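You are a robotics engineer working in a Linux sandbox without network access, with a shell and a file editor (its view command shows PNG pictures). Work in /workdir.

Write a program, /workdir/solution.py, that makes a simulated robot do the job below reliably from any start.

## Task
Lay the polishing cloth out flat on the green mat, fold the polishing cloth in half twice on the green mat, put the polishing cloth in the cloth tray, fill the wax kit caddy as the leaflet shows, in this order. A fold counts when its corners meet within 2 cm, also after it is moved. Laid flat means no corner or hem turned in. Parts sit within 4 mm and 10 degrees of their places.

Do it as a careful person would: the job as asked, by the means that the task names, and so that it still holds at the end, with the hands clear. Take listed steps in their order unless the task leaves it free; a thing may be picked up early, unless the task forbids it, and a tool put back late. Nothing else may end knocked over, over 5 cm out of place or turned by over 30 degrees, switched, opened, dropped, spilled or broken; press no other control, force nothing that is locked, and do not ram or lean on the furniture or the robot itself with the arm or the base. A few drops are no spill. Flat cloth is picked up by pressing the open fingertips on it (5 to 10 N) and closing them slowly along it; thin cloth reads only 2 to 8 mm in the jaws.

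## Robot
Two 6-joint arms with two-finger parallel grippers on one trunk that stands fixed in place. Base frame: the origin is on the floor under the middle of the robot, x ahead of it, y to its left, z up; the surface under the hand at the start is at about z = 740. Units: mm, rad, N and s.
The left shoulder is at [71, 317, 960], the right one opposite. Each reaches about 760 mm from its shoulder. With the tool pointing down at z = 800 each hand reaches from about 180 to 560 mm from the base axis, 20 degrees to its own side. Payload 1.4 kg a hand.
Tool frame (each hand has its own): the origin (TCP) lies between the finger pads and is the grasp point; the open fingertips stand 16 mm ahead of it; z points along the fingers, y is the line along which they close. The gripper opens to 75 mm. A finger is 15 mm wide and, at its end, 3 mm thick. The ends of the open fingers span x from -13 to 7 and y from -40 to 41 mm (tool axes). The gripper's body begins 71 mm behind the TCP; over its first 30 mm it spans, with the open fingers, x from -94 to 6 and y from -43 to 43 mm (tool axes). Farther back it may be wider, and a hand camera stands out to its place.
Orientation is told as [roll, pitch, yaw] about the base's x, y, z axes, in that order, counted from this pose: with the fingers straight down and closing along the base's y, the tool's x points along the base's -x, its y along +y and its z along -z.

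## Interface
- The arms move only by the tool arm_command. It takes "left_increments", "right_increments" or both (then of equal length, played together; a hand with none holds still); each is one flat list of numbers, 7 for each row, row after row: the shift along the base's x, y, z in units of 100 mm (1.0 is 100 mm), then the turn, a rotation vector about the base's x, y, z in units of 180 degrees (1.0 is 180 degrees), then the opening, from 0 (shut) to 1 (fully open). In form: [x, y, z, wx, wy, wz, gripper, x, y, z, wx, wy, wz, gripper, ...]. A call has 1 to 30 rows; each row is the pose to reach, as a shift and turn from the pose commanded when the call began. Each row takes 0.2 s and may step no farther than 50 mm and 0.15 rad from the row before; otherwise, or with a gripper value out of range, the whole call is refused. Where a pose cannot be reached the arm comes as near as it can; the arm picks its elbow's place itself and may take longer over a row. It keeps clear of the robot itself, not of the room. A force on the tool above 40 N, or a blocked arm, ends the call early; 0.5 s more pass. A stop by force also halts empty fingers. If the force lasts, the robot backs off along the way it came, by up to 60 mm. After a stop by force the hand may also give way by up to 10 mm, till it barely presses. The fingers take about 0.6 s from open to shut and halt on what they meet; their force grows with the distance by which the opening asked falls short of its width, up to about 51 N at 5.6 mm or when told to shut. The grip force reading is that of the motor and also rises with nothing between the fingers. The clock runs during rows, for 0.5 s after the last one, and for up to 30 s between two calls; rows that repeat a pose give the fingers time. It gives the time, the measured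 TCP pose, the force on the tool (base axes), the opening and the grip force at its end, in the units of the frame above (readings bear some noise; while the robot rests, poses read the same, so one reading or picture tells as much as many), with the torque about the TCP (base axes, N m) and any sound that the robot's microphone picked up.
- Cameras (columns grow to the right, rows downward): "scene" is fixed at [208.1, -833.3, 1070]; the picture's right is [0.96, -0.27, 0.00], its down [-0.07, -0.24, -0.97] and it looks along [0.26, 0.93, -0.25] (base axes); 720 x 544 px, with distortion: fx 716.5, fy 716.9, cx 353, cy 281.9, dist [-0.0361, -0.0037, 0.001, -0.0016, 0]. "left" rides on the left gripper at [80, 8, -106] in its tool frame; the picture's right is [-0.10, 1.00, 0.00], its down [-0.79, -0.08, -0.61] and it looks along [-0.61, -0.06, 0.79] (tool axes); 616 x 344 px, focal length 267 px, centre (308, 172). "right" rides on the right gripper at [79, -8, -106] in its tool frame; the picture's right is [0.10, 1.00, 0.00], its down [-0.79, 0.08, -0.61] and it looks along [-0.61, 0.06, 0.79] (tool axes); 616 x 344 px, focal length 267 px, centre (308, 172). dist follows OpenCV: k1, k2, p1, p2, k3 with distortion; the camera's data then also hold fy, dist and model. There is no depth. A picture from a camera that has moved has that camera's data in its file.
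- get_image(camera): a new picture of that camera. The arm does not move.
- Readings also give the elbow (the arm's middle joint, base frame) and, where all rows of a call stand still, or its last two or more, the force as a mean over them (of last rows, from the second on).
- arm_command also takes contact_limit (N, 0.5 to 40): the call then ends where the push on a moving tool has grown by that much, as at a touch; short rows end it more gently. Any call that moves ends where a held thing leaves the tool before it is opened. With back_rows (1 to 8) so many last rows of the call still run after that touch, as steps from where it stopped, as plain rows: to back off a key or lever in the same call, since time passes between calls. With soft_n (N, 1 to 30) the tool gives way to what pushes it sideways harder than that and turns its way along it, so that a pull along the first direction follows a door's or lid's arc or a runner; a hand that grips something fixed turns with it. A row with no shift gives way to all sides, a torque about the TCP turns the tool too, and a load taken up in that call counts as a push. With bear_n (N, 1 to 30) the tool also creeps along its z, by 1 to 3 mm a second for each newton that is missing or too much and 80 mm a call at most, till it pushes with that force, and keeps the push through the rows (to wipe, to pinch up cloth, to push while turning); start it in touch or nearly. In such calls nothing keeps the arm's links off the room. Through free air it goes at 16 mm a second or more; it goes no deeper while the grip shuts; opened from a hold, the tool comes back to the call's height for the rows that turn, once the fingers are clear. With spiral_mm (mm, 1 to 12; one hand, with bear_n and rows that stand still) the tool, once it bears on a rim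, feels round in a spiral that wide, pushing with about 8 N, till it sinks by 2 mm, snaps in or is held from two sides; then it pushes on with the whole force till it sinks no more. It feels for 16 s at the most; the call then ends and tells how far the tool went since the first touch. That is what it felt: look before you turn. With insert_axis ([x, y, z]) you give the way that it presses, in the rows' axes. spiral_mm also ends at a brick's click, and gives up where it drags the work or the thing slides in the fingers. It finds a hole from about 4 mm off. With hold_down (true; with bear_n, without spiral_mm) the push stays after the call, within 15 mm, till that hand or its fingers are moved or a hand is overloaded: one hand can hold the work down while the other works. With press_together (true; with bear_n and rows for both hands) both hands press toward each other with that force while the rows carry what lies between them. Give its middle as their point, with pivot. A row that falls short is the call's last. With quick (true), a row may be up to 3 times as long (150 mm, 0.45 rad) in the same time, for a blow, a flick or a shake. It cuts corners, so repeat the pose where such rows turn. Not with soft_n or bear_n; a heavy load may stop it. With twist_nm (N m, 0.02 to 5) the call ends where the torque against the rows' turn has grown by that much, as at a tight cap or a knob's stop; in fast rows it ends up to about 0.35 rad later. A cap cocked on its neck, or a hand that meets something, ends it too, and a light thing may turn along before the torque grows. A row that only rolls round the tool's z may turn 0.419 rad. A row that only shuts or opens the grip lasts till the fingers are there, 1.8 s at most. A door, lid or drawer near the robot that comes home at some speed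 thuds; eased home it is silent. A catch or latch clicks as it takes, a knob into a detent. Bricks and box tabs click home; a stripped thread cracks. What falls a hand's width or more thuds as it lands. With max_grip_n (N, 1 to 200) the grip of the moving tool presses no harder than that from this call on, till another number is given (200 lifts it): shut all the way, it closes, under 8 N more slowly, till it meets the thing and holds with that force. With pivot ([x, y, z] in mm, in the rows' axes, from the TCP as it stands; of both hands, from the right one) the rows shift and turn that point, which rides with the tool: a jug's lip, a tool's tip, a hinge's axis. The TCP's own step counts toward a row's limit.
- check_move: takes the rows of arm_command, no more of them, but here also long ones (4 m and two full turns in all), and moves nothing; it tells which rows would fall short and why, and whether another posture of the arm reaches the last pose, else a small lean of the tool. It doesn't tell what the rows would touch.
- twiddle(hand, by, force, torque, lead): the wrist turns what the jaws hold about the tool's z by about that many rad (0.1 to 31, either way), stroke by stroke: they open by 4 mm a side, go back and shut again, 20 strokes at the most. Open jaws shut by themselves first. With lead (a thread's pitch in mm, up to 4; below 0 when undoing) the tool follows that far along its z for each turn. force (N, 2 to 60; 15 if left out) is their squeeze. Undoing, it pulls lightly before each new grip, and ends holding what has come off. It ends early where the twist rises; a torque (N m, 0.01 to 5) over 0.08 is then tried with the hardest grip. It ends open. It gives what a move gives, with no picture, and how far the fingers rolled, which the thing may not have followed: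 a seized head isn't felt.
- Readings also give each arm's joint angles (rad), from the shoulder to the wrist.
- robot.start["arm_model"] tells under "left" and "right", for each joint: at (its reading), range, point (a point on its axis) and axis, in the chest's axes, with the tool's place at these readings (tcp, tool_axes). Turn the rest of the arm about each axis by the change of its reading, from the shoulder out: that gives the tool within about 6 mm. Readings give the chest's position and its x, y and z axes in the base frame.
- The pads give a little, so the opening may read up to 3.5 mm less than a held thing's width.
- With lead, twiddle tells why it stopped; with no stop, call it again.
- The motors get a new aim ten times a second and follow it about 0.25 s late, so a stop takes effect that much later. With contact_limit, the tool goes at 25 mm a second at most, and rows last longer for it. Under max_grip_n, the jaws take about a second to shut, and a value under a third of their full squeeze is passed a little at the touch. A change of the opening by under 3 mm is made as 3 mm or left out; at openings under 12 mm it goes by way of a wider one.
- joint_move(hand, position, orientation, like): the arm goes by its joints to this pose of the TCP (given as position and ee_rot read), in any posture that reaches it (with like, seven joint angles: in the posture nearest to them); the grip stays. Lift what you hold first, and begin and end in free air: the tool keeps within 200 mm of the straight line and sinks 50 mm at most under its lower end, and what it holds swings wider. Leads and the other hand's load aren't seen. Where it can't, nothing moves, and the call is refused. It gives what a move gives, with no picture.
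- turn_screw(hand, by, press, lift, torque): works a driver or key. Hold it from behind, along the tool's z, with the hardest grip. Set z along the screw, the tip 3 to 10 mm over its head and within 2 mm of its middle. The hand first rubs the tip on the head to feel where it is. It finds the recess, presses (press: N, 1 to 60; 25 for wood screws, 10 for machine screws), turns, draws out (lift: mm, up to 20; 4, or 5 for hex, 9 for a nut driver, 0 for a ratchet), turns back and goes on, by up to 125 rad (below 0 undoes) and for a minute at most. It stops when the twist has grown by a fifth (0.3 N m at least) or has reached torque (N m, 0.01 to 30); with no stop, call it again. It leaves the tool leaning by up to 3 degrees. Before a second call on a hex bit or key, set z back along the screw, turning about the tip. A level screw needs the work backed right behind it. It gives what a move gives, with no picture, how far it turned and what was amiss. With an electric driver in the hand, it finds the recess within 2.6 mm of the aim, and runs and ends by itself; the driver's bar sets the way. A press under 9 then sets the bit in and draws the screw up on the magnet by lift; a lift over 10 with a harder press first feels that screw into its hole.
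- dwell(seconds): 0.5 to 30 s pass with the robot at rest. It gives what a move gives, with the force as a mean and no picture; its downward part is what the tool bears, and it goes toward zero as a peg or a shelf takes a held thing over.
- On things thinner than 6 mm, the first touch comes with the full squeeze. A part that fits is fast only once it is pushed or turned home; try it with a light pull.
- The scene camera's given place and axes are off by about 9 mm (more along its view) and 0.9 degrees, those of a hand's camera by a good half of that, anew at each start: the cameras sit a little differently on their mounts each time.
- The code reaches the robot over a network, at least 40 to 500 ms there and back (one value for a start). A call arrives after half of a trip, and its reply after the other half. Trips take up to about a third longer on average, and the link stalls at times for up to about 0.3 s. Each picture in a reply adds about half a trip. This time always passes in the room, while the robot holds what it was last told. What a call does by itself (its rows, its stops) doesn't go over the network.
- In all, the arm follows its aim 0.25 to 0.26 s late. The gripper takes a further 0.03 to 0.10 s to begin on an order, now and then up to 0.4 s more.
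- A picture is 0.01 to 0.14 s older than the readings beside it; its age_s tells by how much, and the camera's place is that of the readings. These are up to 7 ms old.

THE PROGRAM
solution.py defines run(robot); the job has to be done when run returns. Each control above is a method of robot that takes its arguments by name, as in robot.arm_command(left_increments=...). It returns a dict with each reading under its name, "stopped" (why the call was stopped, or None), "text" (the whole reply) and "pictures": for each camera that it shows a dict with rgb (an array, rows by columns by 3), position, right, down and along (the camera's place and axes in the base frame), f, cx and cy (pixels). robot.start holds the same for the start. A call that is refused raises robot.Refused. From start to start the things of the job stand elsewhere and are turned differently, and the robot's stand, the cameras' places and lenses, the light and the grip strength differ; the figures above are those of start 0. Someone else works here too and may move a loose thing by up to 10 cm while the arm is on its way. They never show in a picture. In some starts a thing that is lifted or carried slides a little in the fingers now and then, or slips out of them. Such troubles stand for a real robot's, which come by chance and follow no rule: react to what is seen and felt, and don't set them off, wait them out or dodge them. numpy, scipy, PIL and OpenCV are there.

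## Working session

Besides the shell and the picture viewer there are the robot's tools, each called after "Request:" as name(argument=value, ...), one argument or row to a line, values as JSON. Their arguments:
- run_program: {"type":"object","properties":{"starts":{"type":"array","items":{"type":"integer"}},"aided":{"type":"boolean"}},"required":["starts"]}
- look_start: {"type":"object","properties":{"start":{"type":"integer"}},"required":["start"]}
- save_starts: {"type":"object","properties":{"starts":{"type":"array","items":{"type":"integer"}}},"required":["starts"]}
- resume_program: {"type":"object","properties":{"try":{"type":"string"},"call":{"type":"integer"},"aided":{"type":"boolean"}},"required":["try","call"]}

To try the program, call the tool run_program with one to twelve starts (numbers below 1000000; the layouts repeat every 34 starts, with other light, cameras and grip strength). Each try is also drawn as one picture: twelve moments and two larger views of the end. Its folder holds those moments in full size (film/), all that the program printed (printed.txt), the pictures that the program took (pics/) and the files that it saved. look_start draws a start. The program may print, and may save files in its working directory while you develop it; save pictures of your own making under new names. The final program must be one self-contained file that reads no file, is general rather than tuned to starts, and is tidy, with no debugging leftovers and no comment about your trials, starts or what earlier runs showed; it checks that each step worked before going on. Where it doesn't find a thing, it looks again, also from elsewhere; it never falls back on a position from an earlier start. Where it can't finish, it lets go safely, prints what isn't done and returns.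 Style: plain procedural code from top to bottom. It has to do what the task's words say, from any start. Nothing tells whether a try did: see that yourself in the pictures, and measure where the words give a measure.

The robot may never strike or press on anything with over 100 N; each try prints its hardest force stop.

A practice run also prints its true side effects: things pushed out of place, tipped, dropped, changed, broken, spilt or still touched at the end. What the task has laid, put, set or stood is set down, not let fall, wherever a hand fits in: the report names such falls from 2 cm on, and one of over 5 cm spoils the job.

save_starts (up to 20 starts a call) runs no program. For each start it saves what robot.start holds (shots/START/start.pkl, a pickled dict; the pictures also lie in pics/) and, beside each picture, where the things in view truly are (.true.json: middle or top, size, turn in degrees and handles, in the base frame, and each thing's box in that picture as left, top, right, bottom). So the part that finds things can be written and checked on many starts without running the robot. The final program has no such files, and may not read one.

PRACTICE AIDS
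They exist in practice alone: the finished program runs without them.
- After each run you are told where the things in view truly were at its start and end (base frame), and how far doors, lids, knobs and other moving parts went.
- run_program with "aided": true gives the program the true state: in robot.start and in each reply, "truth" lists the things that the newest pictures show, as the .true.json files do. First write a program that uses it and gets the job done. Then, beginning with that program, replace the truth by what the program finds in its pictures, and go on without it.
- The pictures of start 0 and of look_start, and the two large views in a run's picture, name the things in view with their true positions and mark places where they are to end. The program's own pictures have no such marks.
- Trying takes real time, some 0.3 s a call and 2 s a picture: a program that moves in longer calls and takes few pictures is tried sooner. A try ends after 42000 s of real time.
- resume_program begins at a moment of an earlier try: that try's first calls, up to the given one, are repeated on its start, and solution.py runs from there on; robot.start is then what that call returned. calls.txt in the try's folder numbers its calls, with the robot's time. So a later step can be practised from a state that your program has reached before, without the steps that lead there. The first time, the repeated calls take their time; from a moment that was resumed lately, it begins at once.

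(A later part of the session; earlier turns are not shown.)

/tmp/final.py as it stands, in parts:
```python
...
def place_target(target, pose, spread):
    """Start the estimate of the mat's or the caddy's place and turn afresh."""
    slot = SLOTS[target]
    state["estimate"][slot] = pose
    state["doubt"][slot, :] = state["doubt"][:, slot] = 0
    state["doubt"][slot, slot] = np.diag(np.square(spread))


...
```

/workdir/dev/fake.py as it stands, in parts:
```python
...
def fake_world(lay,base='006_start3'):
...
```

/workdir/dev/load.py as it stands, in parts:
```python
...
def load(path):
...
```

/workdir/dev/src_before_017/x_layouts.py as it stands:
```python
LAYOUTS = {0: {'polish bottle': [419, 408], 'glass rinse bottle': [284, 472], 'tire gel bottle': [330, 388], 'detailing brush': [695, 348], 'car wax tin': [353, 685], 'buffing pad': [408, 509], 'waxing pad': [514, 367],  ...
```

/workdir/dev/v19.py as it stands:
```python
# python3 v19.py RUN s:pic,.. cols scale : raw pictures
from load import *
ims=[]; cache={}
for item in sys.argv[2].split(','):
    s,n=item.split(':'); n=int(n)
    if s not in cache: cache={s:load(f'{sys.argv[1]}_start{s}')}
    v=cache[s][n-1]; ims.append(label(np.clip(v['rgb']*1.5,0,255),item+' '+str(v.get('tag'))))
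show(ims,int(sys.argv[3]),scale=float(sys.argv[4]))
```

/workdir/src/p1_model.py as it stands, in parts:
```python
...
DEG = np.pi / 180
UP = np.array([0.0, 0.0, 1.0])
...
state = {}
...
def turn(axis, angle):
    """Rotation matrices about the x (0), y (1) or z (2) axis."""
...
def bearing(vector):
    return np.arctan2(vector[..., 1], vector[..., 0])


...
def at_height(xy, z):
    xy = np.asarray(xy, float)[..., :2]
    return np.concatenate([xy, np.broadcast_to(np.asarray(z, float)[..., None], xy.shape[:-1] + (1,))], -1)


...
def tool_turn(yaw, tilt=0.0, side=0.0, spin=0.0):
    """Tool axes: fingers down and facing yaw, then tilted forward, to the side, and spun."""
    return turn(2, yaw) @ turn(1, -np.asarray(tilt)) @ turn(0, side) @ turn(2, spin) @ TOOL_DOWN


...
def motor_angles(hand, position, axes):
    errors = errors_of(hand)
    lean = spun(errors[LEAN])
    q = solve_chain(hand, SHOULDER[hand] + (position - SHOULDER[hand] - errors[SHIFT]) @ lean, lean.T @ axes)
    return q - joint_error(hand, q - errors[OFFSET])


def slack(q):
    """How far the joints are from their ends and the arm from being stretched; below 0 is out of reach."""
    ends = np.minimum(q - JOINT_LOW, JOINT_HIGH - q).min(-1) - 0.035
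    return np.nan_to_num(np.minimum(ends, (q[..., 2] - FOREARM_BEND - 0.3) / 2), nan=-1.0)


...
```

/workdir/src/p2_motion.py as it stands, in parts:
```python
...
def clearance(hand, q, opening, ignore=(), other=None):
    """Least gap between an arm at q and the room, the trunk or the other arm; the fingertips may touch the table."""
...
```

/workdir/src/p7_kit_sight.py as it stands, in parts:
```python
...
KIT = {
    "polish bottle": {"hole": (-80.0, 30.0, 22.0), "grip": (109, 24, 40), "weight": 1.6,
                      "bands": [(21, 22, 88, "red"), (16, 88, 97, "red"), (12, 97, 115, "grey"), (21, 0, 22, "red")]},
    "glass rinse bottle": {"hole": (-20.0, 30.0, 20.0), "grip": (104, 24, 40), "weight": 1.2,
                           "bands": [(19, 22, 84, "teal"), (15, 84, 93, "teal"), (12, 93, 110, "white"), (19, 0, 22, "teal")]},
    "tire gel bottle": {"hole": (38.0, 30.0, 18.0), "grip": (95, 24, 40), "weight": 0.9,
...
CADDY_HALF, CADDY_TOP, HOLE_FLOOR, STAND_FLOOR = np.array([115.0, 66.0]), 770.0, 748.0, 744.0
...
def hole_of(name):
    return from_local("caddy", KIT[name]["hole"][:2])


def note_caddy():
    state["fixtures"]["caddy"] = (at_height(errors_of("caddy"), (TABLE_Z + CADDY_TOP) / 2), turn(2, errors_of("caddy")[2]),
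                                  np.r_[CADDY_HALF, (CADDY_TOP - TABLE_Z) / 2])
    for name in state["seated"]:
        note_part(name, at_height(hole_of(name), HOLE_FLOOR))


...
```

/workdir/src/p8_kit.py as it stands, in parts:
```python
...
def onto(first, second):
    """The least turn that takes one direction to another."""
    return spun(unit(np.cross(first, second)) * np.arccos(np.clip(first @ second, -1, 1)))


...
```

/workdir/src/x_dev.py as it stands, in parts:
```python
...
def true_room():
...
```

```bash
cd /workdir; grep -h -E "(GRIP|TAKEN|SEATED|LOW|SINK) waxing" runs/035_start68/log.txt runs/034_start*{0,34,68}/log.txt 2>/dev/null | cut -c1-150 | head -12; cat > dev/t48.py <<'E'
# what limits the waxing pad's seat
from fake import *
for lay in [int(a) for a in sys.argv[1:]]:
    load('006_start3'); fake_world.__globals__['true_room']=lambda:None
    fake_world(lay); state['seated']=[]; true_room(); L=LAYOUTS[lay]; state['margin']=0
    state['fixtures'].pop('leaflet')
    place_target('caddy',(*L['wax kit caddy'],L['caddy yaw']*DEG),(1,1,.01))
    name='waxing pad'; state['seated']=[n for n in KIT if n!=name]; note_caddy()
    for height,gp in ((48,8),(52,12)):
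      for tilt in range(28,85,7):
        axis=tool_turn(0.0,tilt*DEG)[2]; foot=np.array([-2,0,gp])-height*axis
        level = tool_turn(0.0, np.arctan2(-axis[0], -axis[2]))
        axes = turn(2, np.arange(0, 360, 2.5) * DEG) @ onto(level @ axis, UP) @ level
        q=motor_angles('left',at_height(hole_of(name),HOLE_FLOOR+15)-axes@foot,axes)
        ok=np.nonzero(slack(q)>0)[0]
        if not len(ok): continue
        g=clearance('left',q[ok],33,(name,)); k=ok[np.argmax(g)]
        others={n[:4]:int(clearance('left',q[k],33,[m for m in list(KIT)+['caddy'] if m!=n])) for n in list(KIT)[:-1]+['caddy']}
        print(lay,height,tilt,'gap %.0f slack %.2f'%(g.max(),slack(q[k])),'az',int(bearing(axes[k][:2,2])/DEG),others)
E
cd dev; python3 t48.py 0 29
```

```text
0 48 49 gap -1 slack 0.01 az 40 {'poli': 0, 'glas': 16, 'tire': 2, 'deta': 14, 'car ': 8, 'buff': 38, 'cadd': 29}
0 48 56 gap -3 slack 0.20 az 12 {'poli': 1, 'glas': -3, 'tire': -2, 'deta': 5, 'car ': 40, 'buff': 26, 'cadd': 14}
0 48 63 gap -3 slack 0.04 az 65 {'poli': 27, 'glas': 20, 'tire': 22, 'deta': 21, 'car ': 0, 'buff': 25, 'cadd': -2}
0 48 70 gap -4 slack 0.06 az 70 {'poli': 10, 'glas': 10, 'tire': 10, 'deta': 10, 'car ': 10, 'buff': 10, 'cadd': -3}
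0 48 77 gap -5 slack 0.03 az 75 {'poli': -5, 'glas': -5, 'tire': -5, 'deta': -5, 'car ': -5, 'buff': -5, 'cadd': -5}
0 48 84 gap -20 slack 0.42 az 10 {'poli': -19, 'glas': -19, 'tire': -19, 'deta': -19, 'car ': -19, 'buff': -19, 'cadd': -19}
0 52 49 gap 6 slack 0.01 az 42 {'poli': 7, 'glas': 21, 'tire': 6, 'deta': 17, 'car ': 14, 'buff': 41, 'cadd': 36}
0 52 56 gap -0 slack 0.22 az 12 {'poli': 1, 'glas': 0, 'tire': 0, 'deta': 6, 'car ': 41, 'buff': 30, 'cadd': 20}
0 52 63 gap -1 slack 0.06 az 65 {'poli': 33, 'glas': 23, 'tire': 24, 'deta': 23, 'car ': 0, 'buff': 29, 'cadd': 3}
0 52 70 gap 4 slack 0.01 az 72 {'poli': 16, 'glas': 16, 'tire': 16, 'deta': 16, 'car ': 16, 'buff': 16, 'cadd': 3}
0 52 77 gap -0 slack 0.05 az 75 {'poli': 0, 'glas': 0, 'tire': 0, 'deta': 0, 'car ': 0, 'buff': 0, 'cadd': 0}
0 52 84 gap -15 slack 0.44 az 10 {'poli': -15, 'glas': -15, 'tire': -15, 'deta': -15, 'car ': -15, 'buff': -15, 'cadd': -15}
29 48 42 gap -1 slack 0.02 az 27 {'poli': 14, 'glas': 0, 'tire': 8, 'deta': 0, 'car ': 57, 'buff': 34, 'cadd': 29}
29 48 49 gap -2 slack 0.23 az 22 {'poli': 25, 'glas': -2, 'tire': 3, 'deta': -1, 'car ': 62, 'buff': 29, 'cadd': 29}
29 48 56 gap -4 slack 0.35 az 17 {'poli': 38, 'glas': 5, 'tire': -3, 'deta': -3, 'car ': 44, 'buff': 26, 'cadd': 14}
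29 48 63 gap -4 slack 0.39 az 29 {'poli': 5, 'glas': -2, 'tire': -3, 'deta': 5, 'car ': 27, 'buff': 22, 'cadd': -2}
29 48 70 gap -4 slack 0.48 az 14 {'poli': 10, 'glas': -2, 'tire': -4, 'deta': -4, 'car ': 10, 'buff': 10, 'cadd': -2}
29 48 77 gap -6 slack 0.52 az 14 {'poli': -5, 'glas': -6, 'tire': -5, 'deta': -5, 'car ': -5, 'buff': -5, 'cadd': -5}
29 48 84 gap -20 slack 0.39 az 10 {'poli': -19, 'glas': -19, 'tire': -19, 'deta': -19, 'car ': -19, 'buff': -19, 'cadd': -19}
29 52 42 gap 3 slack 0.02 az 29 {'poli': 7, 'glas': 4, 'tire': 10, 'deta': 3, 'car ': 56, 'buff': 38, 'cadd': 36}
29 52 49 gap 0 slack 0.21 az 29 {'poli': 6, 'glas': 0, 'tire': 3, 'deta': 4, 'car ': 48, 'buff': 34, 'cadd': 36}
29 52 56 gap -1 slack 0.31 az 32 {'poli': 0, 'glas': 0, 'tire': 0, 'deta': 6, 'car ': 39, 'buff': 30, 'cadd': 20}
29 52 63 gap -2 slack 0.39 az 32 {'poli': -1, 'glas': -2, 'tire': 0, 'deta': 8, 'car ': 33, 'buff': 25, 'cadd': 3}
29 52 70 gap -3 slack 0.50 az 14 {'poli': 16, 'glas': -3, 'tire': -2, 'deta': -2, 'car ': 16, 'buff': 16, 'cadd': 0}
29 52 77 gap -2 slack 0.28 az -37 {'poli': 0, 'glas': 0, 'tire': -2, 'deta': -2, 'car ': 0, 'buff': 0, 'cadd': 0}
29 52 84 gap -15 slack 0.38 az 10 {'poli': -15, 'glas': -15, 'tire': -15, 'deta': -15, 'car ': -15, 'buff': -15, 'cadd': -15}
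```

```bash
cd /workdir; sed -n '169,262p' src/p7_kit_sight.py; cd dev; sed -i 's/((48,8),(52,12))/((54,8),(53,11))/; s/q\[ok\],33/q[ok],29/; s/,others)/)/' t48.py; python3 t48.py 0 29 3 | awk '$5>-3'
```

```text
def part_patch(view, name, foot, axis, margin, most):
    """Rays through the pixels round a part, what each of them tells for each band, and the area that each stands for."""
    pixels = table_grid((0, 0), view["free"].shape[::-1], 1)
    coarse = band_gaps(view["place"], unit(rays(view, pixels[::4, ::4])).reshape(-1, 3), name, foot[None], axis[None])[0]
    depth = (foot + 40 * axis - view["place"]) @ view["axes"][:, 2]
    near = cv2.resize(np.uint8(coarse < margin).reshape(pixels[::4, ::4].shape[:2]), None, fx=4, fy=4, interpolation=cv2.INTER_NEAREST)
    stride = max(1, int(np.sqrt(near.sum() / most) + 0.5))
    column, row = pixels[::stride, ::stride][(near & view["free"])[::stride, ::stride] * (depth > 30) > 0].T
    ways, shares = unit(rays(view, np.c_[column, row])), {colour: share[row, column] for colour, share in colour_shares(view).items()}
    pale = shares["grey"] + shares["white"]
    shares.update(grey=np.maximum(pale - 0.5 * shares["white"], shares["dark"] * (shares["wood"] + shares["yellow"])), white=pale,
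                  red=shares["red"] + shares["pink"], pink=shares["pink"] + 0.5 * shares["red"])
    lettered = "bottle" in name or "tin" in name
    votes = np.array([0 * pale if colour is None else np.maximum(2 * shares[colour], 0.95 * lettered * pale) - 1
                      for _, _, _, colour in bands_of(name)])
    if foot[2] < HOLE_FLOOR + 3 and bands_of(name)[-1][1] == 0:
        votes[-1] = np.maximum(votes[-1], 0)  # On the table, a bottle's foot mirrors the wood, and the brush's is in a hole.
    free = ~behind_parts(view, ways, (name,))
    return view["place"], ways[free], votes[:, free], (stride * depth / view["f"]) ** 2


def fit_part(views, name, foot, axis, shifts, turns=(), most=1500, pivot=None):
    """The pose near a guess at which a part fits the pictures best, and how well, from -1 to 1.

    shifts and turns are the vectors by which the guess may be off; it turns about the part's grip, or about the pivot's height.
    """
    shifts, turns, pivot = np.reshape(shifts, (-1, 3)), np.reshape(turns, (-1, 3)), pivot or KIT[name]["grip"][0]
    patches = [part_patch(view, name, foot, axis, 8 + 2 * length(shifts).max() + 150 * length(turns).max(initial=0), most) for view in views]
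    patches = [patch for patch in patches if len(patch[1])]

    def poses(numbers):
        axes = spun(numbers[:, len(shifts):] @ turns) @ axis
        return foot + numbers[:, :len(shifts)] @ shifts + pivot * (axis - axes), axes

    def score(numbers):
        total = -2.0 * np.sum(numbers ** 2, 1)
        for place, ways, votes, area in patches:
            gaps, bands = band_gaps(place, ways, name, *poses(numbers))
            total += area * np.sum((gaps < 0) * votes[bands, np.arange(len(ways))], 1)
        return total

    feet, axes = poses(best_fit(score, np.ones(len(shifts) + len(turns)), 5 + len(shifts) + len(turns), 20 + 10 * len(shifts))[None])
    whole, own, halo = np.zeros(2), np.zeros(2), np.zeros(2)
    telling = np.array([band[3] == bands_of(name)[0][3] for band in bands_of(name)])
    for place, ways, votes, area in patches:
        gaps, bands = (result[0] for result in band_gaps(place, ways, name, feet, axes))
        inside, ring = (gaps < 0) * votes[bands, np.arange(len(ways))], (gaps > 3) & (gaps < 8)
        whole += area * np.sum([inside, np.abs(inside)], 1)
        own += area * np.sum([inside, np.abs(inside)] * telling[bands], 1)
        halo += area * np.sum([ring & (votes[0] > 0.6), ring], 1)
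    match = min(whole[0] / (whole[1] + 150), own[0] / (own[1] + 50) + 0.3 + (bands_of(name)[0][3] == "grey")) - halo[0] / (halo[1] + 1)
    return feet[0], axes[0], match


def note_part(name, foot, axis=UP):
    state["parts"][name] = {"foot": foot, "axis": axis}
    if name == BRUSH and foot[2] == STAND_FLOOR:
        state["fixtures"]["stand"] = (at_height(foot, TABLE_Z + 15), np.eye(3), np.array([32, 32, 15.0]))


def astray_poses(views, name):
    """Guesses for a part that has fallen: on the caddy, in its hole, jammed in its mouth, or lying."""
    radius, low, high, colour = KIT[name]["bands"][0]
    middle, widest = (low + high) / 2, max(band[0] for band in KIT[name]["bands"])
    poses = [(at_height(xy, CADDY_TOP), UP) for xy in colour_peaks(views, colour, CADDY_TOP + middle, radius, 4)
             if box_distance(at_height(xy, CADDY_TOP), state["fixtures"]["caddy"]) < 5]
    ways = at_height(heading(np.arange(6) * np.pi / 3), 0)
    poses += [(at_height(hole_of(name), HOLE_FLOOR), UP)]
    poses += [(at_height(hole_of(name), CADDY_TOP - 8), unit(UP + 0.35 * way)) for way in ways if name != BRUSH]
    for rest in (TABLE_Z, CADDY_TOP - 5):
        poses += [(at_height(xy, rest + widest) - middle * way, way) for xy in colour_peaks(views, colour, rest + widest, radius, 3) for way in ways
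                  if (box_distance(at_height(xy, CADDY_TOP), state["fixtures"]["caddy"]) < 5) == (rest > TABLE_Z)]
    return poses


def free_turns(axis, angle):
    """The turns by which the guess of a part that does not stand upright may be off."""
    sideways = unit(np.cross(UP, axis))
    return [] if axis[2] == 1 else [angle * np.cross(axis, sideways), angle * sideways * max(axis[2], 0.3)]


def find_leaning_brush(views):
    """The brush's foot is so narrow that it can topple in its hole. Tells whether the pictures show it so."""
    fits = [fit_part(views, BRUSH, at_height(hole_of(BRUSH), HOLE_FLOOR + 8) - 8 * axis, axis, 1.5 * np.eye(3)[:2], free_turns(axis, 0.07), 500, 8)
            for axis in unit(UP + 0.47 * at_height(heading(np.arange(10) * np.pi / 5), 0))]
    foot, axis, match = max(fits, key=lambda fit: fit[2] - (fit[1][2] < np.cos(33 * DEG)))
    log("   leaning brush", "match %.2f" % match, "lean %.1f" % (np.arccos(axis[2]) / DEG), to_local("caddy", foot + 62.5 * axis) - KIT[BRUSH]["hole"][:2])  #DEV
    if match > 0.45 and np.cos(33 * DEG) < axis[2] < np.cos(10 * DEG):
        note_part(BRUSH, foot, axis)
        return True
    return False


def find_part(views, name, fallen=False):
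0 54 49 gap -1 slack 0.00 az 40
0 54 56 gap -0 slack 0.15 az 2
0 54 63 gap -0 slack 0.04 az 65
0 54 77 gap 0 slack 0.03 az 75
0 53 49 gap 7 slack 0.00 az 42
0 53 56 gap 0 slack 0.21 az 10
0 53 63 gap -1 slack 0.06 az 65
0 53 70 gap 3 slack 0.00 az 72
0 53 77 gap 1 slack 0.05 az 75
29 54 42 gap 1 slack 0.01 az 27
29 54 49 gap -1 slack 0.19 az 29
29 54 56 gap -0 slack 0.34 az 20
29 54 63 gap -2 slack 0.39 az 29
29 53 42 gap 4 slack 0.01 az 29
29 53 49 gap 0 slack 0.24 az 22
29 53 56 gap 1 slack 0.32 az 29
29 53 63 gap -1 slack 0.40 az 29
3 54 42 gap 2 slack 0.15 az 50
3 54 49 gap 5 slack 0.00 az 80
3 54 56 gap 0 slack 0.40 az 39
3 53 42 gap 3 slack 0.16 az 50
3 53 49 gap 6 slack 0.02 az 80
3 53 56 gap -0 slack 0.40 az 47
3 53 63 gap -1 slack 0.47 az 49
```

```bash
cd /workdir; awk '$1>=865 && $1<=1010' runs/038_start169/log.txt | grep -E "TRUTH|ACT|PINCHED|FOLDED|RING|EDGE|picture" | cut -c1-200 | head -60
```

```text
 876.5  4805 TRUTH held [[0, 147, 4], [-9, 144, 4], [-1, 145, 9], [-3, 138, 1]] open 0.23 top 40.0 sides [ 9.  9. 11. 10.] diag [5. 9.] spread 10.8
 876.5  4809   picture 117 right MB 304 
 876.5  4814   picture 118 left MB 304 
 879.6  4831   picture 119 left MB 304 
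 879.6  4835   picture 120 right MB 304 
 890.9  4864   picture 121 right MB 304 
 890.9  4866 TRUTH survey [[-1, 146, 4], [-7, 143, 5], [-2, 145, 9], [-3, 138, 2]] open 0.27 top 20.0 sides [ 7.  7. 10.  8.] diag [5. 7.] spread 9.9
 890.9  4866 FOLDED 185.6 x 153.2 share 0.254
 895.1  4873   picture 122 right MB 304 
 899.8  4883   picture 123 right MB 304 
 899.8  4883 EDGE right [-6.  -6.  -5.5 -5.  -4.5 -4.5 -4.  -3.5 -3.  -3.  -2.5]
 899.8  4883 ACT crease 10.0 8.500000000000018
 902.6  4890   picture 124 right MB 304 
 909.1  4934   picture 125 right MB 304 
 909.1  4934 PINCHED [('right', 0.0, 0, 44, 16)]
 911.2  4948   picture 126 right MB 304 
 914.6  4958   picture 127 right MB 304 
 914.6  4958 EDGE right [6.5 7.  7.  7.5 7.  7.  7.  6.5 6.5 6.5 6.5]
 914.6  4958 ACT crease 6.0 5.500000000000013
 918.6  4973   picture 128 right MB 304 
 934.0  5074   picture 129 right MB 304 
 934.0  5074 PINCHED [('right', 3.3, 0, 44, 16)]
 934.0  5074 ACT even 16.0 50.0 0.25099733414173186 -56.121613384376
 934.0  5079 TRUTH taken [[-1, 144, 4], [-8, 140, 5], [11, 135, 7], [-3, 137, 2]] open 0.25 top 37.0 sides [ 8. 20. 15.  8.] diag [15.  7.] spread 19.7
 941.3  5131   picture 130 right MB 304 
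 941.3  5135 TRUTH drawn [[5, 124, 4], [-1, 119, 10], [32, 114, 6], [0, 121, 2]] open 0.27 top 29.0 sides [10. 34. 33.  6.] diag [29.  8.] spread 33.6
 946.0  5162   picture 131 left MB 304 
 948.2  5178   picture 132 left MB 304 
 948.2  5184 TRUTH survey [[5, 124, 4], [0, 118, 10], [33, 114, 6], [0, 121, 2]] open 0.27 top 29.0 sides [10. 33. 34.  6.] diag [30.  9.] spread 34.0
 948.2  5184 ACT iron [  6.9 121.5] (-45, 0)
 959.9  5267   picture 133 left MB 304 
 962.9  5298   picture 134 left MB 304 
 965.7  5328 TRUTH combed [[6, 124, 1], [0, 128, 3], [43, 116, 1], [0, 120, 0]] open 0.28 top 31.0 sides [ 7. 45. 43.  7.] diag [38.  9.] spread 44.7
 973.6  5387   picture 135 left MB 304 
 973.6  5391   picture 136 left MB 304 
 979.9  5434   picture 137 left MB 304 
 979.9  5439 TRUTH survey [[7, 123, 4], [1, 126, 10], [44, 115, 3], [0, 120, 3]] open 0.28 top 29.0 sides [ 9. 45. 44.  8.] diag [38.  9.] spread 44.9
 993.4  5510   picture 138 right MB 304 
 993.4  5512 TRUTH clear [[7, 123, 4], [1, 126, 10], [43, 115, 1], [0, 120, 3]] open 0.28 top 23.0 sides [ 9. 44. 43.  8.] diag [37.  9.] spread 44.3
 998.6  5522   picture 139 right MB 304 
1004.1  5549   picture 140 right MB 304 
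1004.1  5549 PINCHED [('right', 2.6, 0, 44, 16)]
1004.1  5553 TRUTH taken [[7, 123, 4], [1, 126, 11], [44, 115, 1], [0, 120, 3]] open 0.28 top 27.0 sides [10. 45. 44.  8.] diag [38. 10.] spread 45.5
1004.1  5553 ACT stow 31 -102.46286672039973
1008.5  5576 TRUTH lifted [[101, -29, 4], [97, -27, 10], [131, -64, 2], [94, -27, 3]] open 0.24 top 92.0 sides [ 7. 51. 52.  7.] diag [46.  8.] spread 52.3
```

```bash
cd /workdir/dev; python3 v19.py 038 169:121,169:123,169:124,169:125,169:127,169:128,169:129,169:130,169:137 3 0.9 >/dev/null 2>&1; cd ..; grep -E "ACT crease|TRUTH (survey|taken|drawn|clear)|FOLDED 1|RING" runs/038_start{136,142,147,162,163,165}/log.txt | awk '/FOLDED 1/{f=1} f' | sed -E 's/sides.*spread/spread/; s/\[\[.*\]\]//' | cut -c15-110 | grep -E "crease|taken|drawn|FOLDED|RING"; grep -E "FOLDED|RING" runs/038_start169/log.txt | tail -2
```

```text
136/log.txt: 442.8  2567 FOLDED 189.2 x 152.1 share 0.254
136/log.txt: 453.1  2586 ACT crease 10.0 -0.4999999999999908
136/log.txt: 461.6  2623 TRUTH taken  open 0.26 top 32.0 spread 17.1
136/log.txt: 467.8  2681 TRUTH drawn  open 0.27 top 24.0 spread 14.1
136/log.txt: 517.5  3173 TRUTH taken  open 0.27 top 19.0 spread 13.0
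136/log.txt: 533.2  3322 RING 1.00 [  16.3 -345.4] [15.2  8.7]
136/log.txt: 533.2  3322 FOLDED 186.6 x 155.0 share 0.252
142/log.txt: 834.6  4507 FOLDED 187.6 x 161.9 share 0.264
142/log.txt: 843.9  4529 ACT crease 10.0 3.5000000000000107
142/log.txt: 855.1  4622 TRUTH taken  open 0.26 top 24.0 spread 21.9
142/log.txt: 862.7  4679 TRUTH drawn  open 0.27 top 22.0 spread 20.1
142/log.txt: 916.5  5203 TRUTH taken  open 0.27 top 22.0 spread 16.2
142/log.txt: 940.2  5354 RING 0.95 [  -2.  -366.9] [10.1  2. ]
142/log.txt: 940.2  5354 FOLDED 188.0 x 158.5 share 0.260
147/log.txt: 477.7  2859 FOLDED 188.5 x 153.7 share 0.258
147/log.txt: 488.0  2885 ACT crease 10.0 0.5000000000000174
147/log.txt: 495.7  2953 TRUTH taken  open 0.26 top 27.0 spread 15.6
147/log.txt: 502.2  3027 TRUTH drawn  open 0.27 top 19.0 spread 12.1
147/log.txt: 546.4  3449 TRUTH taken  open 0.27 top 19.0 spread 11.3
147/log.txt: 562.8  3580 RING 1.00 [   7.8 -344.2] [ 7.9 10.5]
147/log.txt: 562.8  3580 FOLDED 187.7 x 154.1 share 0.257
162/log.txt: 857.5  5188 FOLDED 188.4 x 154.5 share 0.262
162/log.txt: 864.7  5205 ACT crease 10.0 5.499999999999979
162/log.txt: 872.5  5258 TRUTH taken  open 0.26 top 28.0 spread 16.0
162/log.txt: 878.6  5315 TRUTH drawn  open 0.26 top 19.0 spread 13.9
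162/log.txt: 921.6  5594 TRUTH taken  open 0.26 top 20.0 spread 14.4
162/log.txt: 938.6  5671 RING 0.98 [  17.6 -353.1] [16.3  3.5]
162/log.txt: 938.6  5671 FOLDED 187.4 x 151.3 share 0.256
163/log.txt: 480.1  2481 FOLDED 188.0 x 154.7 share 0.259
163/log.txt: 487.5  2496 ACT crease 10.0 -2.500000000000011
163/log.txt: 496.0  2556 TRUTH taken  open 0.26 top 29.0 spread 22.7
163/log.txt: 502.2  2599 TRUTH drawn  open 0.26 top 24.0 spread 20.8
163/log.txt: 551.0  3013 TRUTH taken  open 0.27 top 25.0 spread 21.6
163/log.txt: 572.4  3159 RING 0.94 [  15.  -350.3] [14.7  4.4]
163/log.txt: 572.4  3159 FOLDED 189.0 x 154.8 share 0.257
165/log.txt: 794.1  4987 FOLDED 192.2 x 153.2 share 0.257
165/log.txt: 801.9  5004 ACT crease 10.0 3.0000000000000404
165/log.txt: 815.7  5093 TRUTH taken  open 0.26 top 31.0 spread 23.9
165/log.txt: 822.0  5149 TRUTH drawn  open 0.26 top 20.0 spread 17.5
165/log.txt: 863.7  5486 TRUTH taken  open 0.26 top 19.0 spread 17.0
165/log.txt: 882.6  5582 RING 0.94 [  21.2 -347.9] [20.7  5.6]
165/log.txt: 882.6  5582 FOLDED 185.5 x 154.7 share 0.251
1025.7  5649 RING 0.96 [  20.8 -352.5] [18.2  1.6]
1025.7  5649 FOLDED 195.2 x 175.7 share 0.273
```

View /workdir/view/m.png

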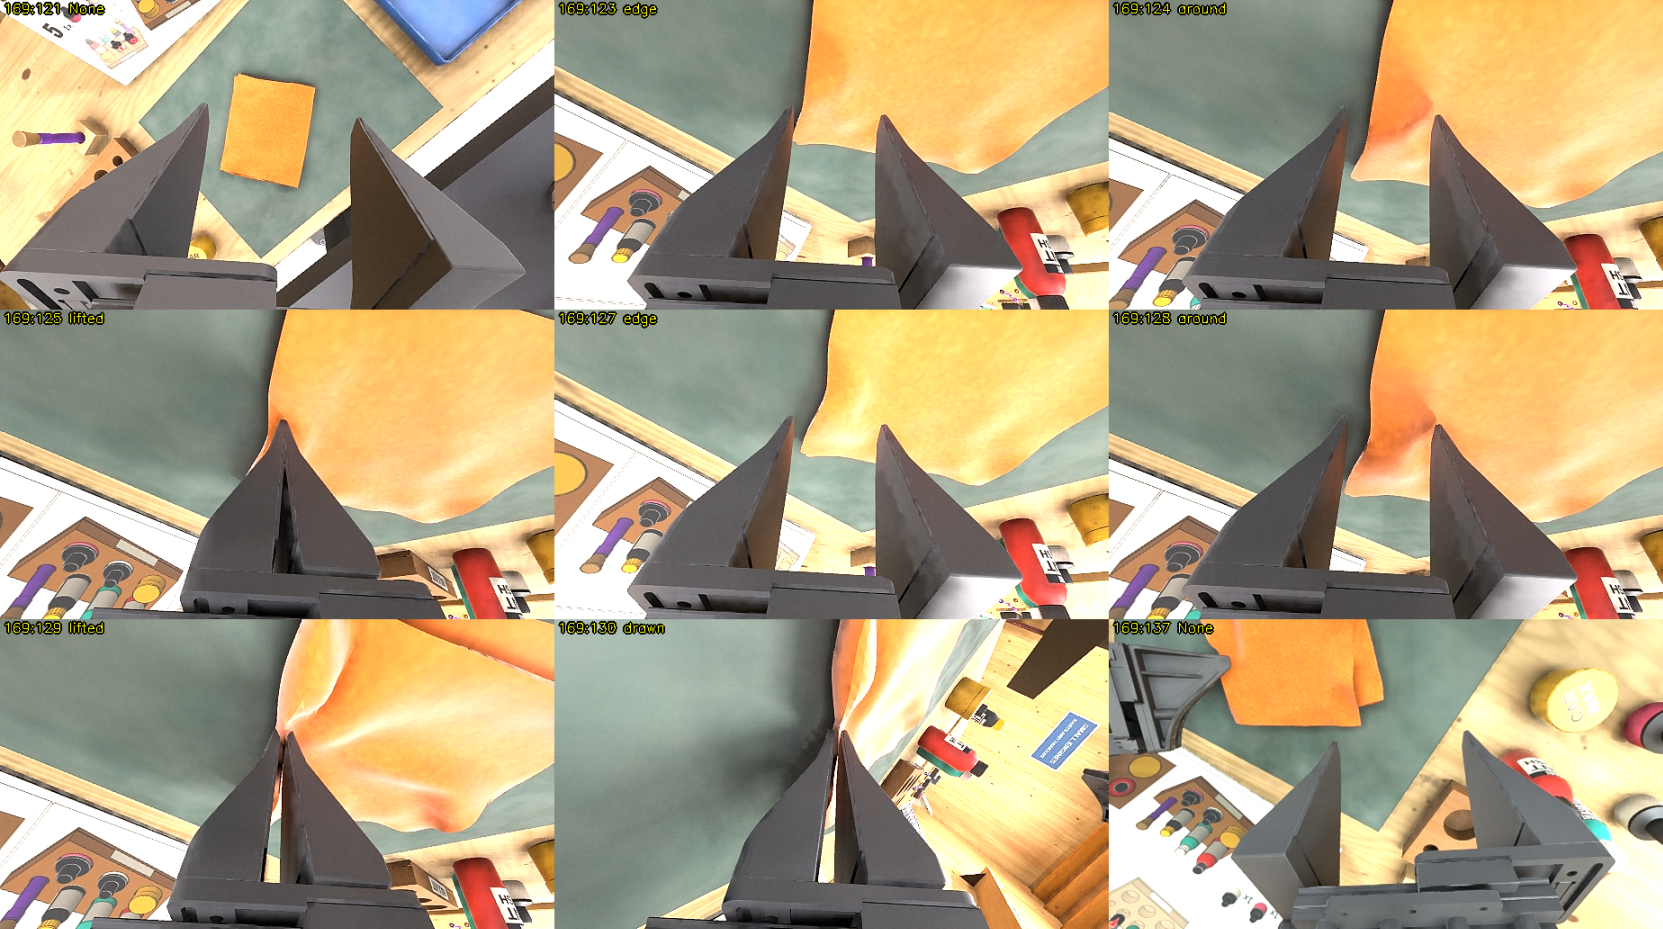

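```bash
cd /workdir; sed -n '/^def survey(/,$p' src/p4_cloth_sight.py; sed -n '/^def fetch_back/,/^def draw_out/p' src/p5_cloth.py; sed -n '/^def open_up/,$p' src/p5_cloth.py
```

```text
def survey(hand, spot, radius, height):
    """Look down on the mat round a spot, and again where the cloth's border was hidden.

    Gives the outline, those of its tips that lie there in clear view, and the pictures.
    """
    points = spot + table_grid((-240, -240), (241, 241), 30).reshape(-1, 2)
    points = points[(length(points - spot) < radius) & np.all(np.abs(to_local("mat", points)) < MAT_HALF + 35, 1)]
    views, wanted, hidden = [], points, np.zeros((0, 2))
    for _ in range(4):
        views.append(look_from(hand, at_height(wanted, MAT_Z), at_height(wanted.mean(0) - (30, 0), MAT_Z + height), FULL_OPENING))
        register_on_mat(views[-1])
        outline = cloth_outline(views, spot, radius)
        if outline is None:
            wanted = unseen_of(views, points)
        else:
            hidden = unseen_of(views, outline + 5 * outward_of(outline))
            wanted = hidden[length(hidden - spot) < radius][::4]
            wanted = (wanted[:, None] + [(0, 0), (35, 0), (-35, 0), (0, 35), (0, -35)]).reshape(-1, 2)
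        if not len(wanted):
            break
    tips = [] if outline is None else [tip for tip in tips_of(outline)
                                       if length(tip["xy"] - spot) < radius and length(hidden - tip["xy"]).min(initial=99) > 25]
    state.setdefault("surveys", []).append([view["number"] for view in views])  #DEV
    cloth_truth("survey", (hand, OTHER[hand], "scene"))  #DEV
    log("SURVEY", len(state["surveys"]) - 1, hand, len(views), to_local("mat", spot), [(*to_local("mat", tip["xy"]).round().astype(int).tolist(), int(tip["angle"] / DEG), round(float(tip["crooked"]), 1)) for tip in tips])  #DEV
    return outline, tips, views


def survey_cloth_at_tray():
    """The outline of cloth that lies in or near the tray, or None; and the pictures."""
    centre, views = state["fixtures"]["tray"][0], []
    points = wanted = centre[:2] + table_grid((-140, -140), (141, 141), 40).reshape(-1, 2)
    for _ in range(3):
        views.append(look_from("right", at_height(wanted, MAT_Z), at_height(wanted.mean(0) - (20, 0), MAT_Z + 340), FULL_OPENING))
        register_on_mat(views[-1])
        wanted = unseen_of(views, points)
        if len(wanted) < 3:
            break
    state.setdefault("surveys", []).append([view["number"] for view in views])  #DEV
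    cloth_truth("tray", ("right", "scene"))  #DEV
    log("SURVEY", len(state["surveys"]) - 1, "tray")  #DEV
    return cloth_outline(views, centre[:2], 200), views


def survey_cloth():
    """The cloth's outline and tips, with both hands clear of it."""
    state["floor"] = 870.0
    park(OTHER[near_hand()])
    outline, tips, _ = survey(near_hand(), errors_of("mat")[:2], 400, 390)
    if outline is None:
        outline = survey_cloth_at_tray()[0]
    if outline is None:
        raise GiveUp("the cloth was not found")
    return outline, tips


def depths_in(outline, points):
    """How far inside the outline the points lie."""
    return np.array([cv2.pointPolygonTest(outline.astype(np.float32), tuple(point), True) for point in points])


def hem_trace(views, outline, tip, guide):
    """How clearly the hem that leaves a corner toward guide runs on across cloth that lies under it."""
    index = np.argmin(length(outline - tip["xy"]))
    chords = unit(outline[(index + np.array([-40, 40])) % len(outline)] - outline[(index + np.array([-4, 4])) % len(outline)])
    side = across(chords[np.argmin(tip["sides"] @ guide)])
    along, aside = np.arange(20, 190, 3.0)[:, None, None], np.arange(-12, 12.1, 0.7)[:, None]
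    nearest, best = cKDTree(outline), 0.0
    for way in heading(bearing(side * np.sign(side @ guide)) + np.arange(-12, 13) * DEG):
        points = at_height(tip["xy"] + along * way + aside * across(way), MAT_Z + 3)
        inside = nearest.query(points[..., :2])[0] > 5
        for view in views:
            colours = sample(view["soft"], np.clip(project(view, points), -9, 9999))
            usable = inside & sees(view, points) & (colours[..., 0] > 1.3 * colours[..., 1])
            usable = usable[:, 4:] & usable[:, :-4]
            shade = np.log(colours.sum(-1))
            step = (shade[:, 4:] - shade[:, :-4]) * usable
            step -= gaussian_filter1d(step, 5, axis=1) / (gaussian_filter1d(1.0 * usable, 5, axis=1) + 1e-6)
            best = max(best, (np.abs((np.clip(step, -0.06, 0.06) * usable).sum(0)) / np.sqrt(np.maximum(usable.sum(0), 20))).max())
    return best


def point_inside(outline, target, depth):
    """The point nearest to a target that lies that deep inside the outline."""
    points = np.vstack([outline - depth * outward_of(outline), target])
    return points[np.argmin(length(points - target) + 20 * np.maximum(depth - 1 - depths_in(outline, points), 0))]


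def fit_rectangle(outline):
    """Corners of the least rectangle round the outline, anticlockwise and beginning with a long side."""
    corners = cv2.boxPoints(cv2.minAreaRect(outline.astype(np.float32))).astype(float)
    if (corners[2] - corners[1]) @ across(corners[1] - corners[0]) < 0:
        corners = corners[::-1]
    return np.roll(corners, int(length(corners[1] - corners[0]) < length(corners[2] - corners[1])), 0)


def fetch_back(outline):
    """Drag the cloth, from wherever it lies, to the middle of the mat; that also brings out other tips."""
    point, middle = point_inside(outline, outline.mean(0), 28), errors_of("mat")[:2]
    for hand in sorted(HANDS, key=lambda name: length(point - SHOULDER[name][:2])):
        plans = pinch_options(hand, point, 0.0, leeway(90))
        if plans:
            log("ACT fetch", hand)  #DEV
            park(OTHER[hand])
            if pinch({hand: plans[0]}):
                carry({hand: at_height([point, middle, middle + 70 * unit(middle - point)], MAT_Z + np.array([170, 170, 30]))}, 25)
            return


def draw_out(outline, tips):
def open_up(outline, tips):
    """Find the corners of a crumpled cloth, and lay it down by a long hem. Tells whether that worked.

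    Dragged by a corner the cloth trails the opposite one. Laid by these two it shows the other two as peaks,
    and laid by those it shows the first two again, now unfolded; one of each pair makes a long hem.
    """
    state["detail"] = 0  #DEV
    log("ACT open")  #DEV
    span = draw_out(outline, tips)
    middle, way = triangle_place(230)
    if not (span and lay(course_of("tail", middle, way, span), way, 225, 70)):
        return False
    middle = (tool_pose("left")[0] + tool_pose("right")[0])[:2] / 2
    let_go()
    second = triangle_place(215)
    courses = {hand: {**course_of("diagonal", *second, 375)[hand], **hem_courses()[hand]} for hand in HANDS}
    free = take_peaks(middle, way, courses)
    if not free:
        return False
    span = 4 + length((LONG, SHORT) - sum(grip["lost"] for grip in state["holding"].values()))
    if not lay(course_of("diagonal", *second, span), way, 215, 70):
        return False
    middle = (tool_pose("left")[0] + tool_pose("right")[0])[:2] / 2
    guide = across(way) * (1 if free == "right" else -1)
    let_go([free])
    spot = middle - 214 * way - 90 * guide
    peaks = [tip for tip in peaks_among(survey(free, spot + 30 * way, 130, 300)[1], middle, way) if (tip["xy"] - middle) @ guide < 0]
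    return take_tip(free, peaks, lambda tip, deeper: corner_options(free, tip, guide, hem_courses()[free], deeper)) and lay_by_hem()


def corners_of(outline):
    """The outline's outermost points: near left, near right, far right and far left."""
    ahead = frame_of(outline)[1]
    return np.array([outline[np.argmax(outline @ (x * ahead + y * across(ahead)))] for x, y in ((-1, 1), (-1, -1), (1, -1), (1, 1))])


def lies_flat(outline, overhang):
    """Whether the outline has the whole cloth's size and four square corners, at most that far beyond the mat."""
    corners = corners_of(outline)
    sides, diagonals = length(np.roll(corners, -1, 0) - corners), length(corners[:2] - corners[2:])
    square = [tip["xy"] for tip in tips_of(outline) if tip["angle"] < 113 * DEG]
    log("CORNERS", to_local("mat", corners).round().astype(int).tolist(), "sides", sides.round(), diagonals.round(), "area %.3f" % share_of(outline), [int(tip["angle"] / DEG) for tip in tips_of(outline)])  #DEV
    return (np.all(sides > (LONG - 16, SHORT - 13, LONG - 16, SHORT - 13)) and diagonals.min() > DIAGONAL - 19 and share_of(outline) > 0.955
            and all(any(length(xy - corner) < 15 for xy in square) for corner in corners)
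            and np.all(np.abs(to_local("mat", corners)) < MAT_HALF + overhang))


def depth_of(outline):
    """The least depth of a nearly flat cloth from its near to its far hem."""
    middle, ahead = frame_of(outline)
    return min(length(border(outline, point, ahead) - border(outline, point, -ahead)) for point in middle + np.outer([-130, 0, 130], across(ahead)))


def pull_taut(outline):
    """Slide the near corners outward till the cloth is taut and on the mat; where there is no room for that, the far ones.

    Tells whether that was in reach.
    """
    corners, ahead = corners_of(outline), frame_of(outline)[1]
    local = to_local("mat", corners)
    missing = SHORT - np.minimum((corners[[3, 2]] - corners[:2]) @ ahead, depth_of(outline) + 8)
    room = local[:2, 0] - nearest_hem()
    aside = np.clip(0, -MAT_HALF[1] + 6 - local[:, 1].min(), MAT_HALF[1] - 6 - local[:, 1].max())
    if np.min(room - missing) > -4:
        way, ends, shifts = -1, corners[:2], np.minimum(missing + max(local[2:, 0].max() - MAT_HALF[0] + 8, 14), room + 3)
    else:
        way, ends, shifts = 1, corners[[3, 2]], np.full(2, np.max(missing - room) + 8)
    spread = np.clip((LONG - length(ends[0] - ends[1])) / 2 + 6, 0, 20)
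    return brush({hand: point_inside(outline, corner - 11 * way * ahead - 20 * sign * across(ahead), 10) for hand, corner, sign in zip(HANDS, ends, (1, -1))},
                 {hand: way * shift * ahead + (aside + sign * spread) * across(ahead) for hand, shift, sign in zip(HANDS, shifts, (1, -1))})
```

```bash
cd /workdir; for s in 152 154 139 165 169 162 142; do echo "== $s"; grep -E "ACT (open|fetch|fold|pull|brush)|PINCHED|DONE|FLAT|CORNERS|FOLDED|TROUBLE|left the tool.*\[|SURVEY" runs/038_start$s/log.txt | awk '/SURVEY/{s=$4; next} /PINCHED/{n++; next} /CORNERS/{printf "   S%s corners %s\n", s, substr($0, index($0,"sides")); next} /TEXT/{print $1,"slip"; next} /DONE/{print $1,$4,$5,"pinches",n,"S"s; n=0; next} /FOLDED/{print "   ",$3,$4,$5,$6,$8}' | cut -c1-130 | awk '/stow/{exit} 1'; done
```

```text
== 152
   S0 corners sides [146. 159. 133. 157.] [174. 242.] area 0.262 [132, 134, 110, 116, 111]
261.7 open_up False pinches 4 S4
   S5 corners sides [313.  87. 414. 131.] [369. 382.] area 0.363 [116, 81, 6, 134, 49]
466.9 open_up False pinches 6 S11
   S12 corners sides [308.  55. 318.  63.] [321. 316.] area 0.290 [118, 134, 116, 98, 121, 118, 90]
683.4 open_up True pinches 6 S17
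   S18 corners sides [343. 284. 341. 275.] [435. 448.] area 0.911 [107, 102, 110, 96]
694.1 pull_taut False pinches 0 S18
   S18 corners sides [343. 284. 341. 275.] [435. 448.] area 0.911 [107, 102, 110, 96]
== 154
   S0 corners sides [122. 220. 103. 174.] [207. 243.] area 0.267 [122, 131, 138, 138, 105, 112]
341.6 open_up True pinches 6 S5
   S6 corners sides [352. 248. 349. 291.] [459. 424.] area 0.865 [94, 101, 93, 95]
376.6 pull_taut True pinches 0 S6
   S7 corners sides [350. 258. 356. 296.] [463. 433.] area 0.894 [91, 100, 95, 99]
630.9 open_up True pinches 6 S12
   S13 corners sides [377. 276. 315.  44.] [330. 396.] area 0.455 [99, 110, 86]
== 139
   S0 corners sides [ 65. 190.  90. 240.] [235. 217.] area 0.246 [125, 134, 117, 111, 131, 93]
348.8 open_up True pinches 7 S6
   S7 corners sides [353. 264. 349. 279.] [448. 440.] area 0.874 [94, 93, 86, 110, 124]
381.4 pull_taut True pinches 0 S7
   S8 corners sides [359. 237. 350. 274.] [441. 432.] area 0.860 [99, 92, 87, 109]
660.8 open_up False pinches 7 S15
   S16 corners sides [442.  18. 431.  13.] [436. 437.] area 0.285 [47, 103, 59]
== 165
   S0 corners sides [116. 159. 113. 210.] [220. 211.] area 0.264 [120, 111, 96, 135, 110]
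228.3 open_up False pinches 4 S4
   S5 corners sides [440.  13. 387.  96.] [443. 387.] area 0.329 [109, 34, 131, 56]
373.4 slip
390.4 open_up False pinches 4 S9
   S10 corners sides [379.  63. 296. 127.] [368. 326.] area 0.303 [127, 51, 131, 96]
618.9 open_up True pinches 6 S15
   S16 corners sides [356. 289. 351. 293.] [456. 460.] area 0.969 [91, 96, 96, 90]
   S16 corners sides [356. 289. 351. 293.] [456. 460.] area 0.969 [91, 96, 96, 90]
670.8 fold_lengthwise True pinches 1 S16
    FOLDED 361.7 x 151.6 0.491
783.7 fold_crosswise True pinches 3 S17
    FOLDED 192.2 x 153.2 0.257
== 169
   S0 corners sides [120. 225.  72. 185.] [201. 246.] area 0.253 [120, 126, 129, 95, 102]
331.2 open_up False pinches 5 S5
   S6 corners sides [432.  50. 405.  12.] [403. 435.] area 0.315 [128, 63, 54]
575.9 open_up True pinches 6 S11
   S12 corners sides [348. 279. 349. 268.] [445. 441.] area 0.920 [104, 104, 110, 93]
615.4 pull_taut True pinches 0 S12
   S13 corners sides [347. 295. 348. 272.] [443. 453.] area 0.961 [104, 104, 128, 93]
654.3 pull_taut True pinches 0 S13
   S14 corners sides [350. 290. 348. 283.] [455. 448.] area 0.966 [100, 105, 101, 97]
696.8 pull_taut True pinches 0 S14
   S15 corners sides [349. 294. 356. 292.] [459. 458.] area 0.979 [98, 95, 106, 96]
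   S15 corners sides [349. 294. 356. 292.] [459. 458.] area 0.979 [98, 95, 106, 96]
761.7 fold_lengthwise True pinches 1 S15
    FOLDED 362.7 x 153.9 0.498
882.2 fold_crosswise True pinches 3 S16
    FOLDED 185.6 x 153.2 0.254
== 162
   S0 corners sides [105. 224.  73. 177.] [192. 241.] area 0.248 [131, 116, 115, 138, 98]
284.8 open_up True pinches 6 S5
   S6 corners sides [354. 296. 346. 289.] [450. 463.] area 0.976 [91, 103, 106, 92]
315.1 pull_taut True pinches 0 S6
   S7 corners sides [358. 297. 345. 296.] [457. 463.] area 0.989 [92, 104, 95, 92]
   S7 corners sides [358. 297. 345. 296.] [457. 463.] area 0.989 [92, 104, 95, 92]
352.7 slip
370.8 fold_lengthwise True pinches 1 S7
    FOLDED 355.0 x 221.4 0.481
   S9 corners sides [346. 133. 258. 232.] [372. 323.] area 0.481 [94, 94, 138, 101, 104]
407.0 slip
679.0 open_up True pinches 9 S17
   S18 corners sides [356. 296. 346. 290.] [451. 464.] area 0.982 [92, 105, 104, 93]
   S18 corners sides [356. 296. 346. 290.] [451. 464.] area 0.982 [92, 105, 104, 93]
733.3 fold_lengthwise True pinches 1 S18
    FOLDED 364.8 x 155.5 0.504
848.0 fold_crosswise True pinches 3 S19
    FOLDED 188.4 x 154.5 0.262
== 142
   S0 corners sides [124. 229.  98. 178.] [216. 244.] area 0.252 [88, 133, 129, 127, 122, 111]
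201.2 slip
289.1 slip
454.5 open_up True pinches 9 S8
   S9 corners sides [359. 289. 350. 281.] [459. 450.] area 0.961 [108, 108, 96, 93]
491.9 pull_taut True pinches 0 S9
   S10 corners sides [358. 293. 355. 285.] [465. 454.] area 0.976 [99, 109, 96, 93]
533.3 pull_taut True pinches 0 S10
   S11 corners sides [358. 296. 355. 290.] [465. 457.] area 0.987 [98, 108, 95, 95]
576.3 pull_taut True pinches 0 S11
   S12 corners sides [358. 298. 353. 290.] [465. 457.] area 0.989 [98, 109, 97, 96]
617.0 pull_taut True pinches 0 S12
   S13 corners sides [358. 297. 354. 292.] [465. 459.] area 0.990 [99, 106, 96, 96]
688.8 fold_lengthwise True pinches 1 S13
    FOLDED 365.4 x 154.7 0.506
824.2 fold_crosswise True pinches 3 S14
    FOLDED 187.6 x 161.9 0.264
```

```bash
cd /workdir/dev; cat v12.py | head -40; python3 v12.py 038 152:0,152:6,152:13,165:0,165:6,169:0 6 250 >/dev/null 2>&1
```

```text
# python3 v12.py RUN s:first,... n cell : n surveys from index first on
from load import *
run=sys.argv[1]; n=int(sys.argv[3]); cell=float(sys.argv[4]); ims=[]
for spec in sys.argv[2].split(','):
    s,lo=spec.split(':'); lo=int(lo); p=f'{run}_start{s}'; V=load(p); conv=mat_offset(p); row=[]
    for k,nums in list(enumerate(state['surveys']))[lo:lo+n]:
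        vs=[V[i-1] for i in nums]; im,pix=ortho(vs,cell,(195,225))
        for n_,tag,t in state.get('truths',[]):
            if n_==nums[-1]:
                for j,c in enumerate(conv(t['own_corners'])): cv2.circle(im,tp(pix(c)),3,[(255,0,255),(0,255,255),(255,255,255),(0,0,255)][j],-1)
        row.append(label(im,f'{s}.{k}'))
    ims+=row+[im*0]*(n-len(row))
show(ims,int(sys.argv[5]) if len(sys.argv)>5 else n)
```

View /workdir/view/m.png

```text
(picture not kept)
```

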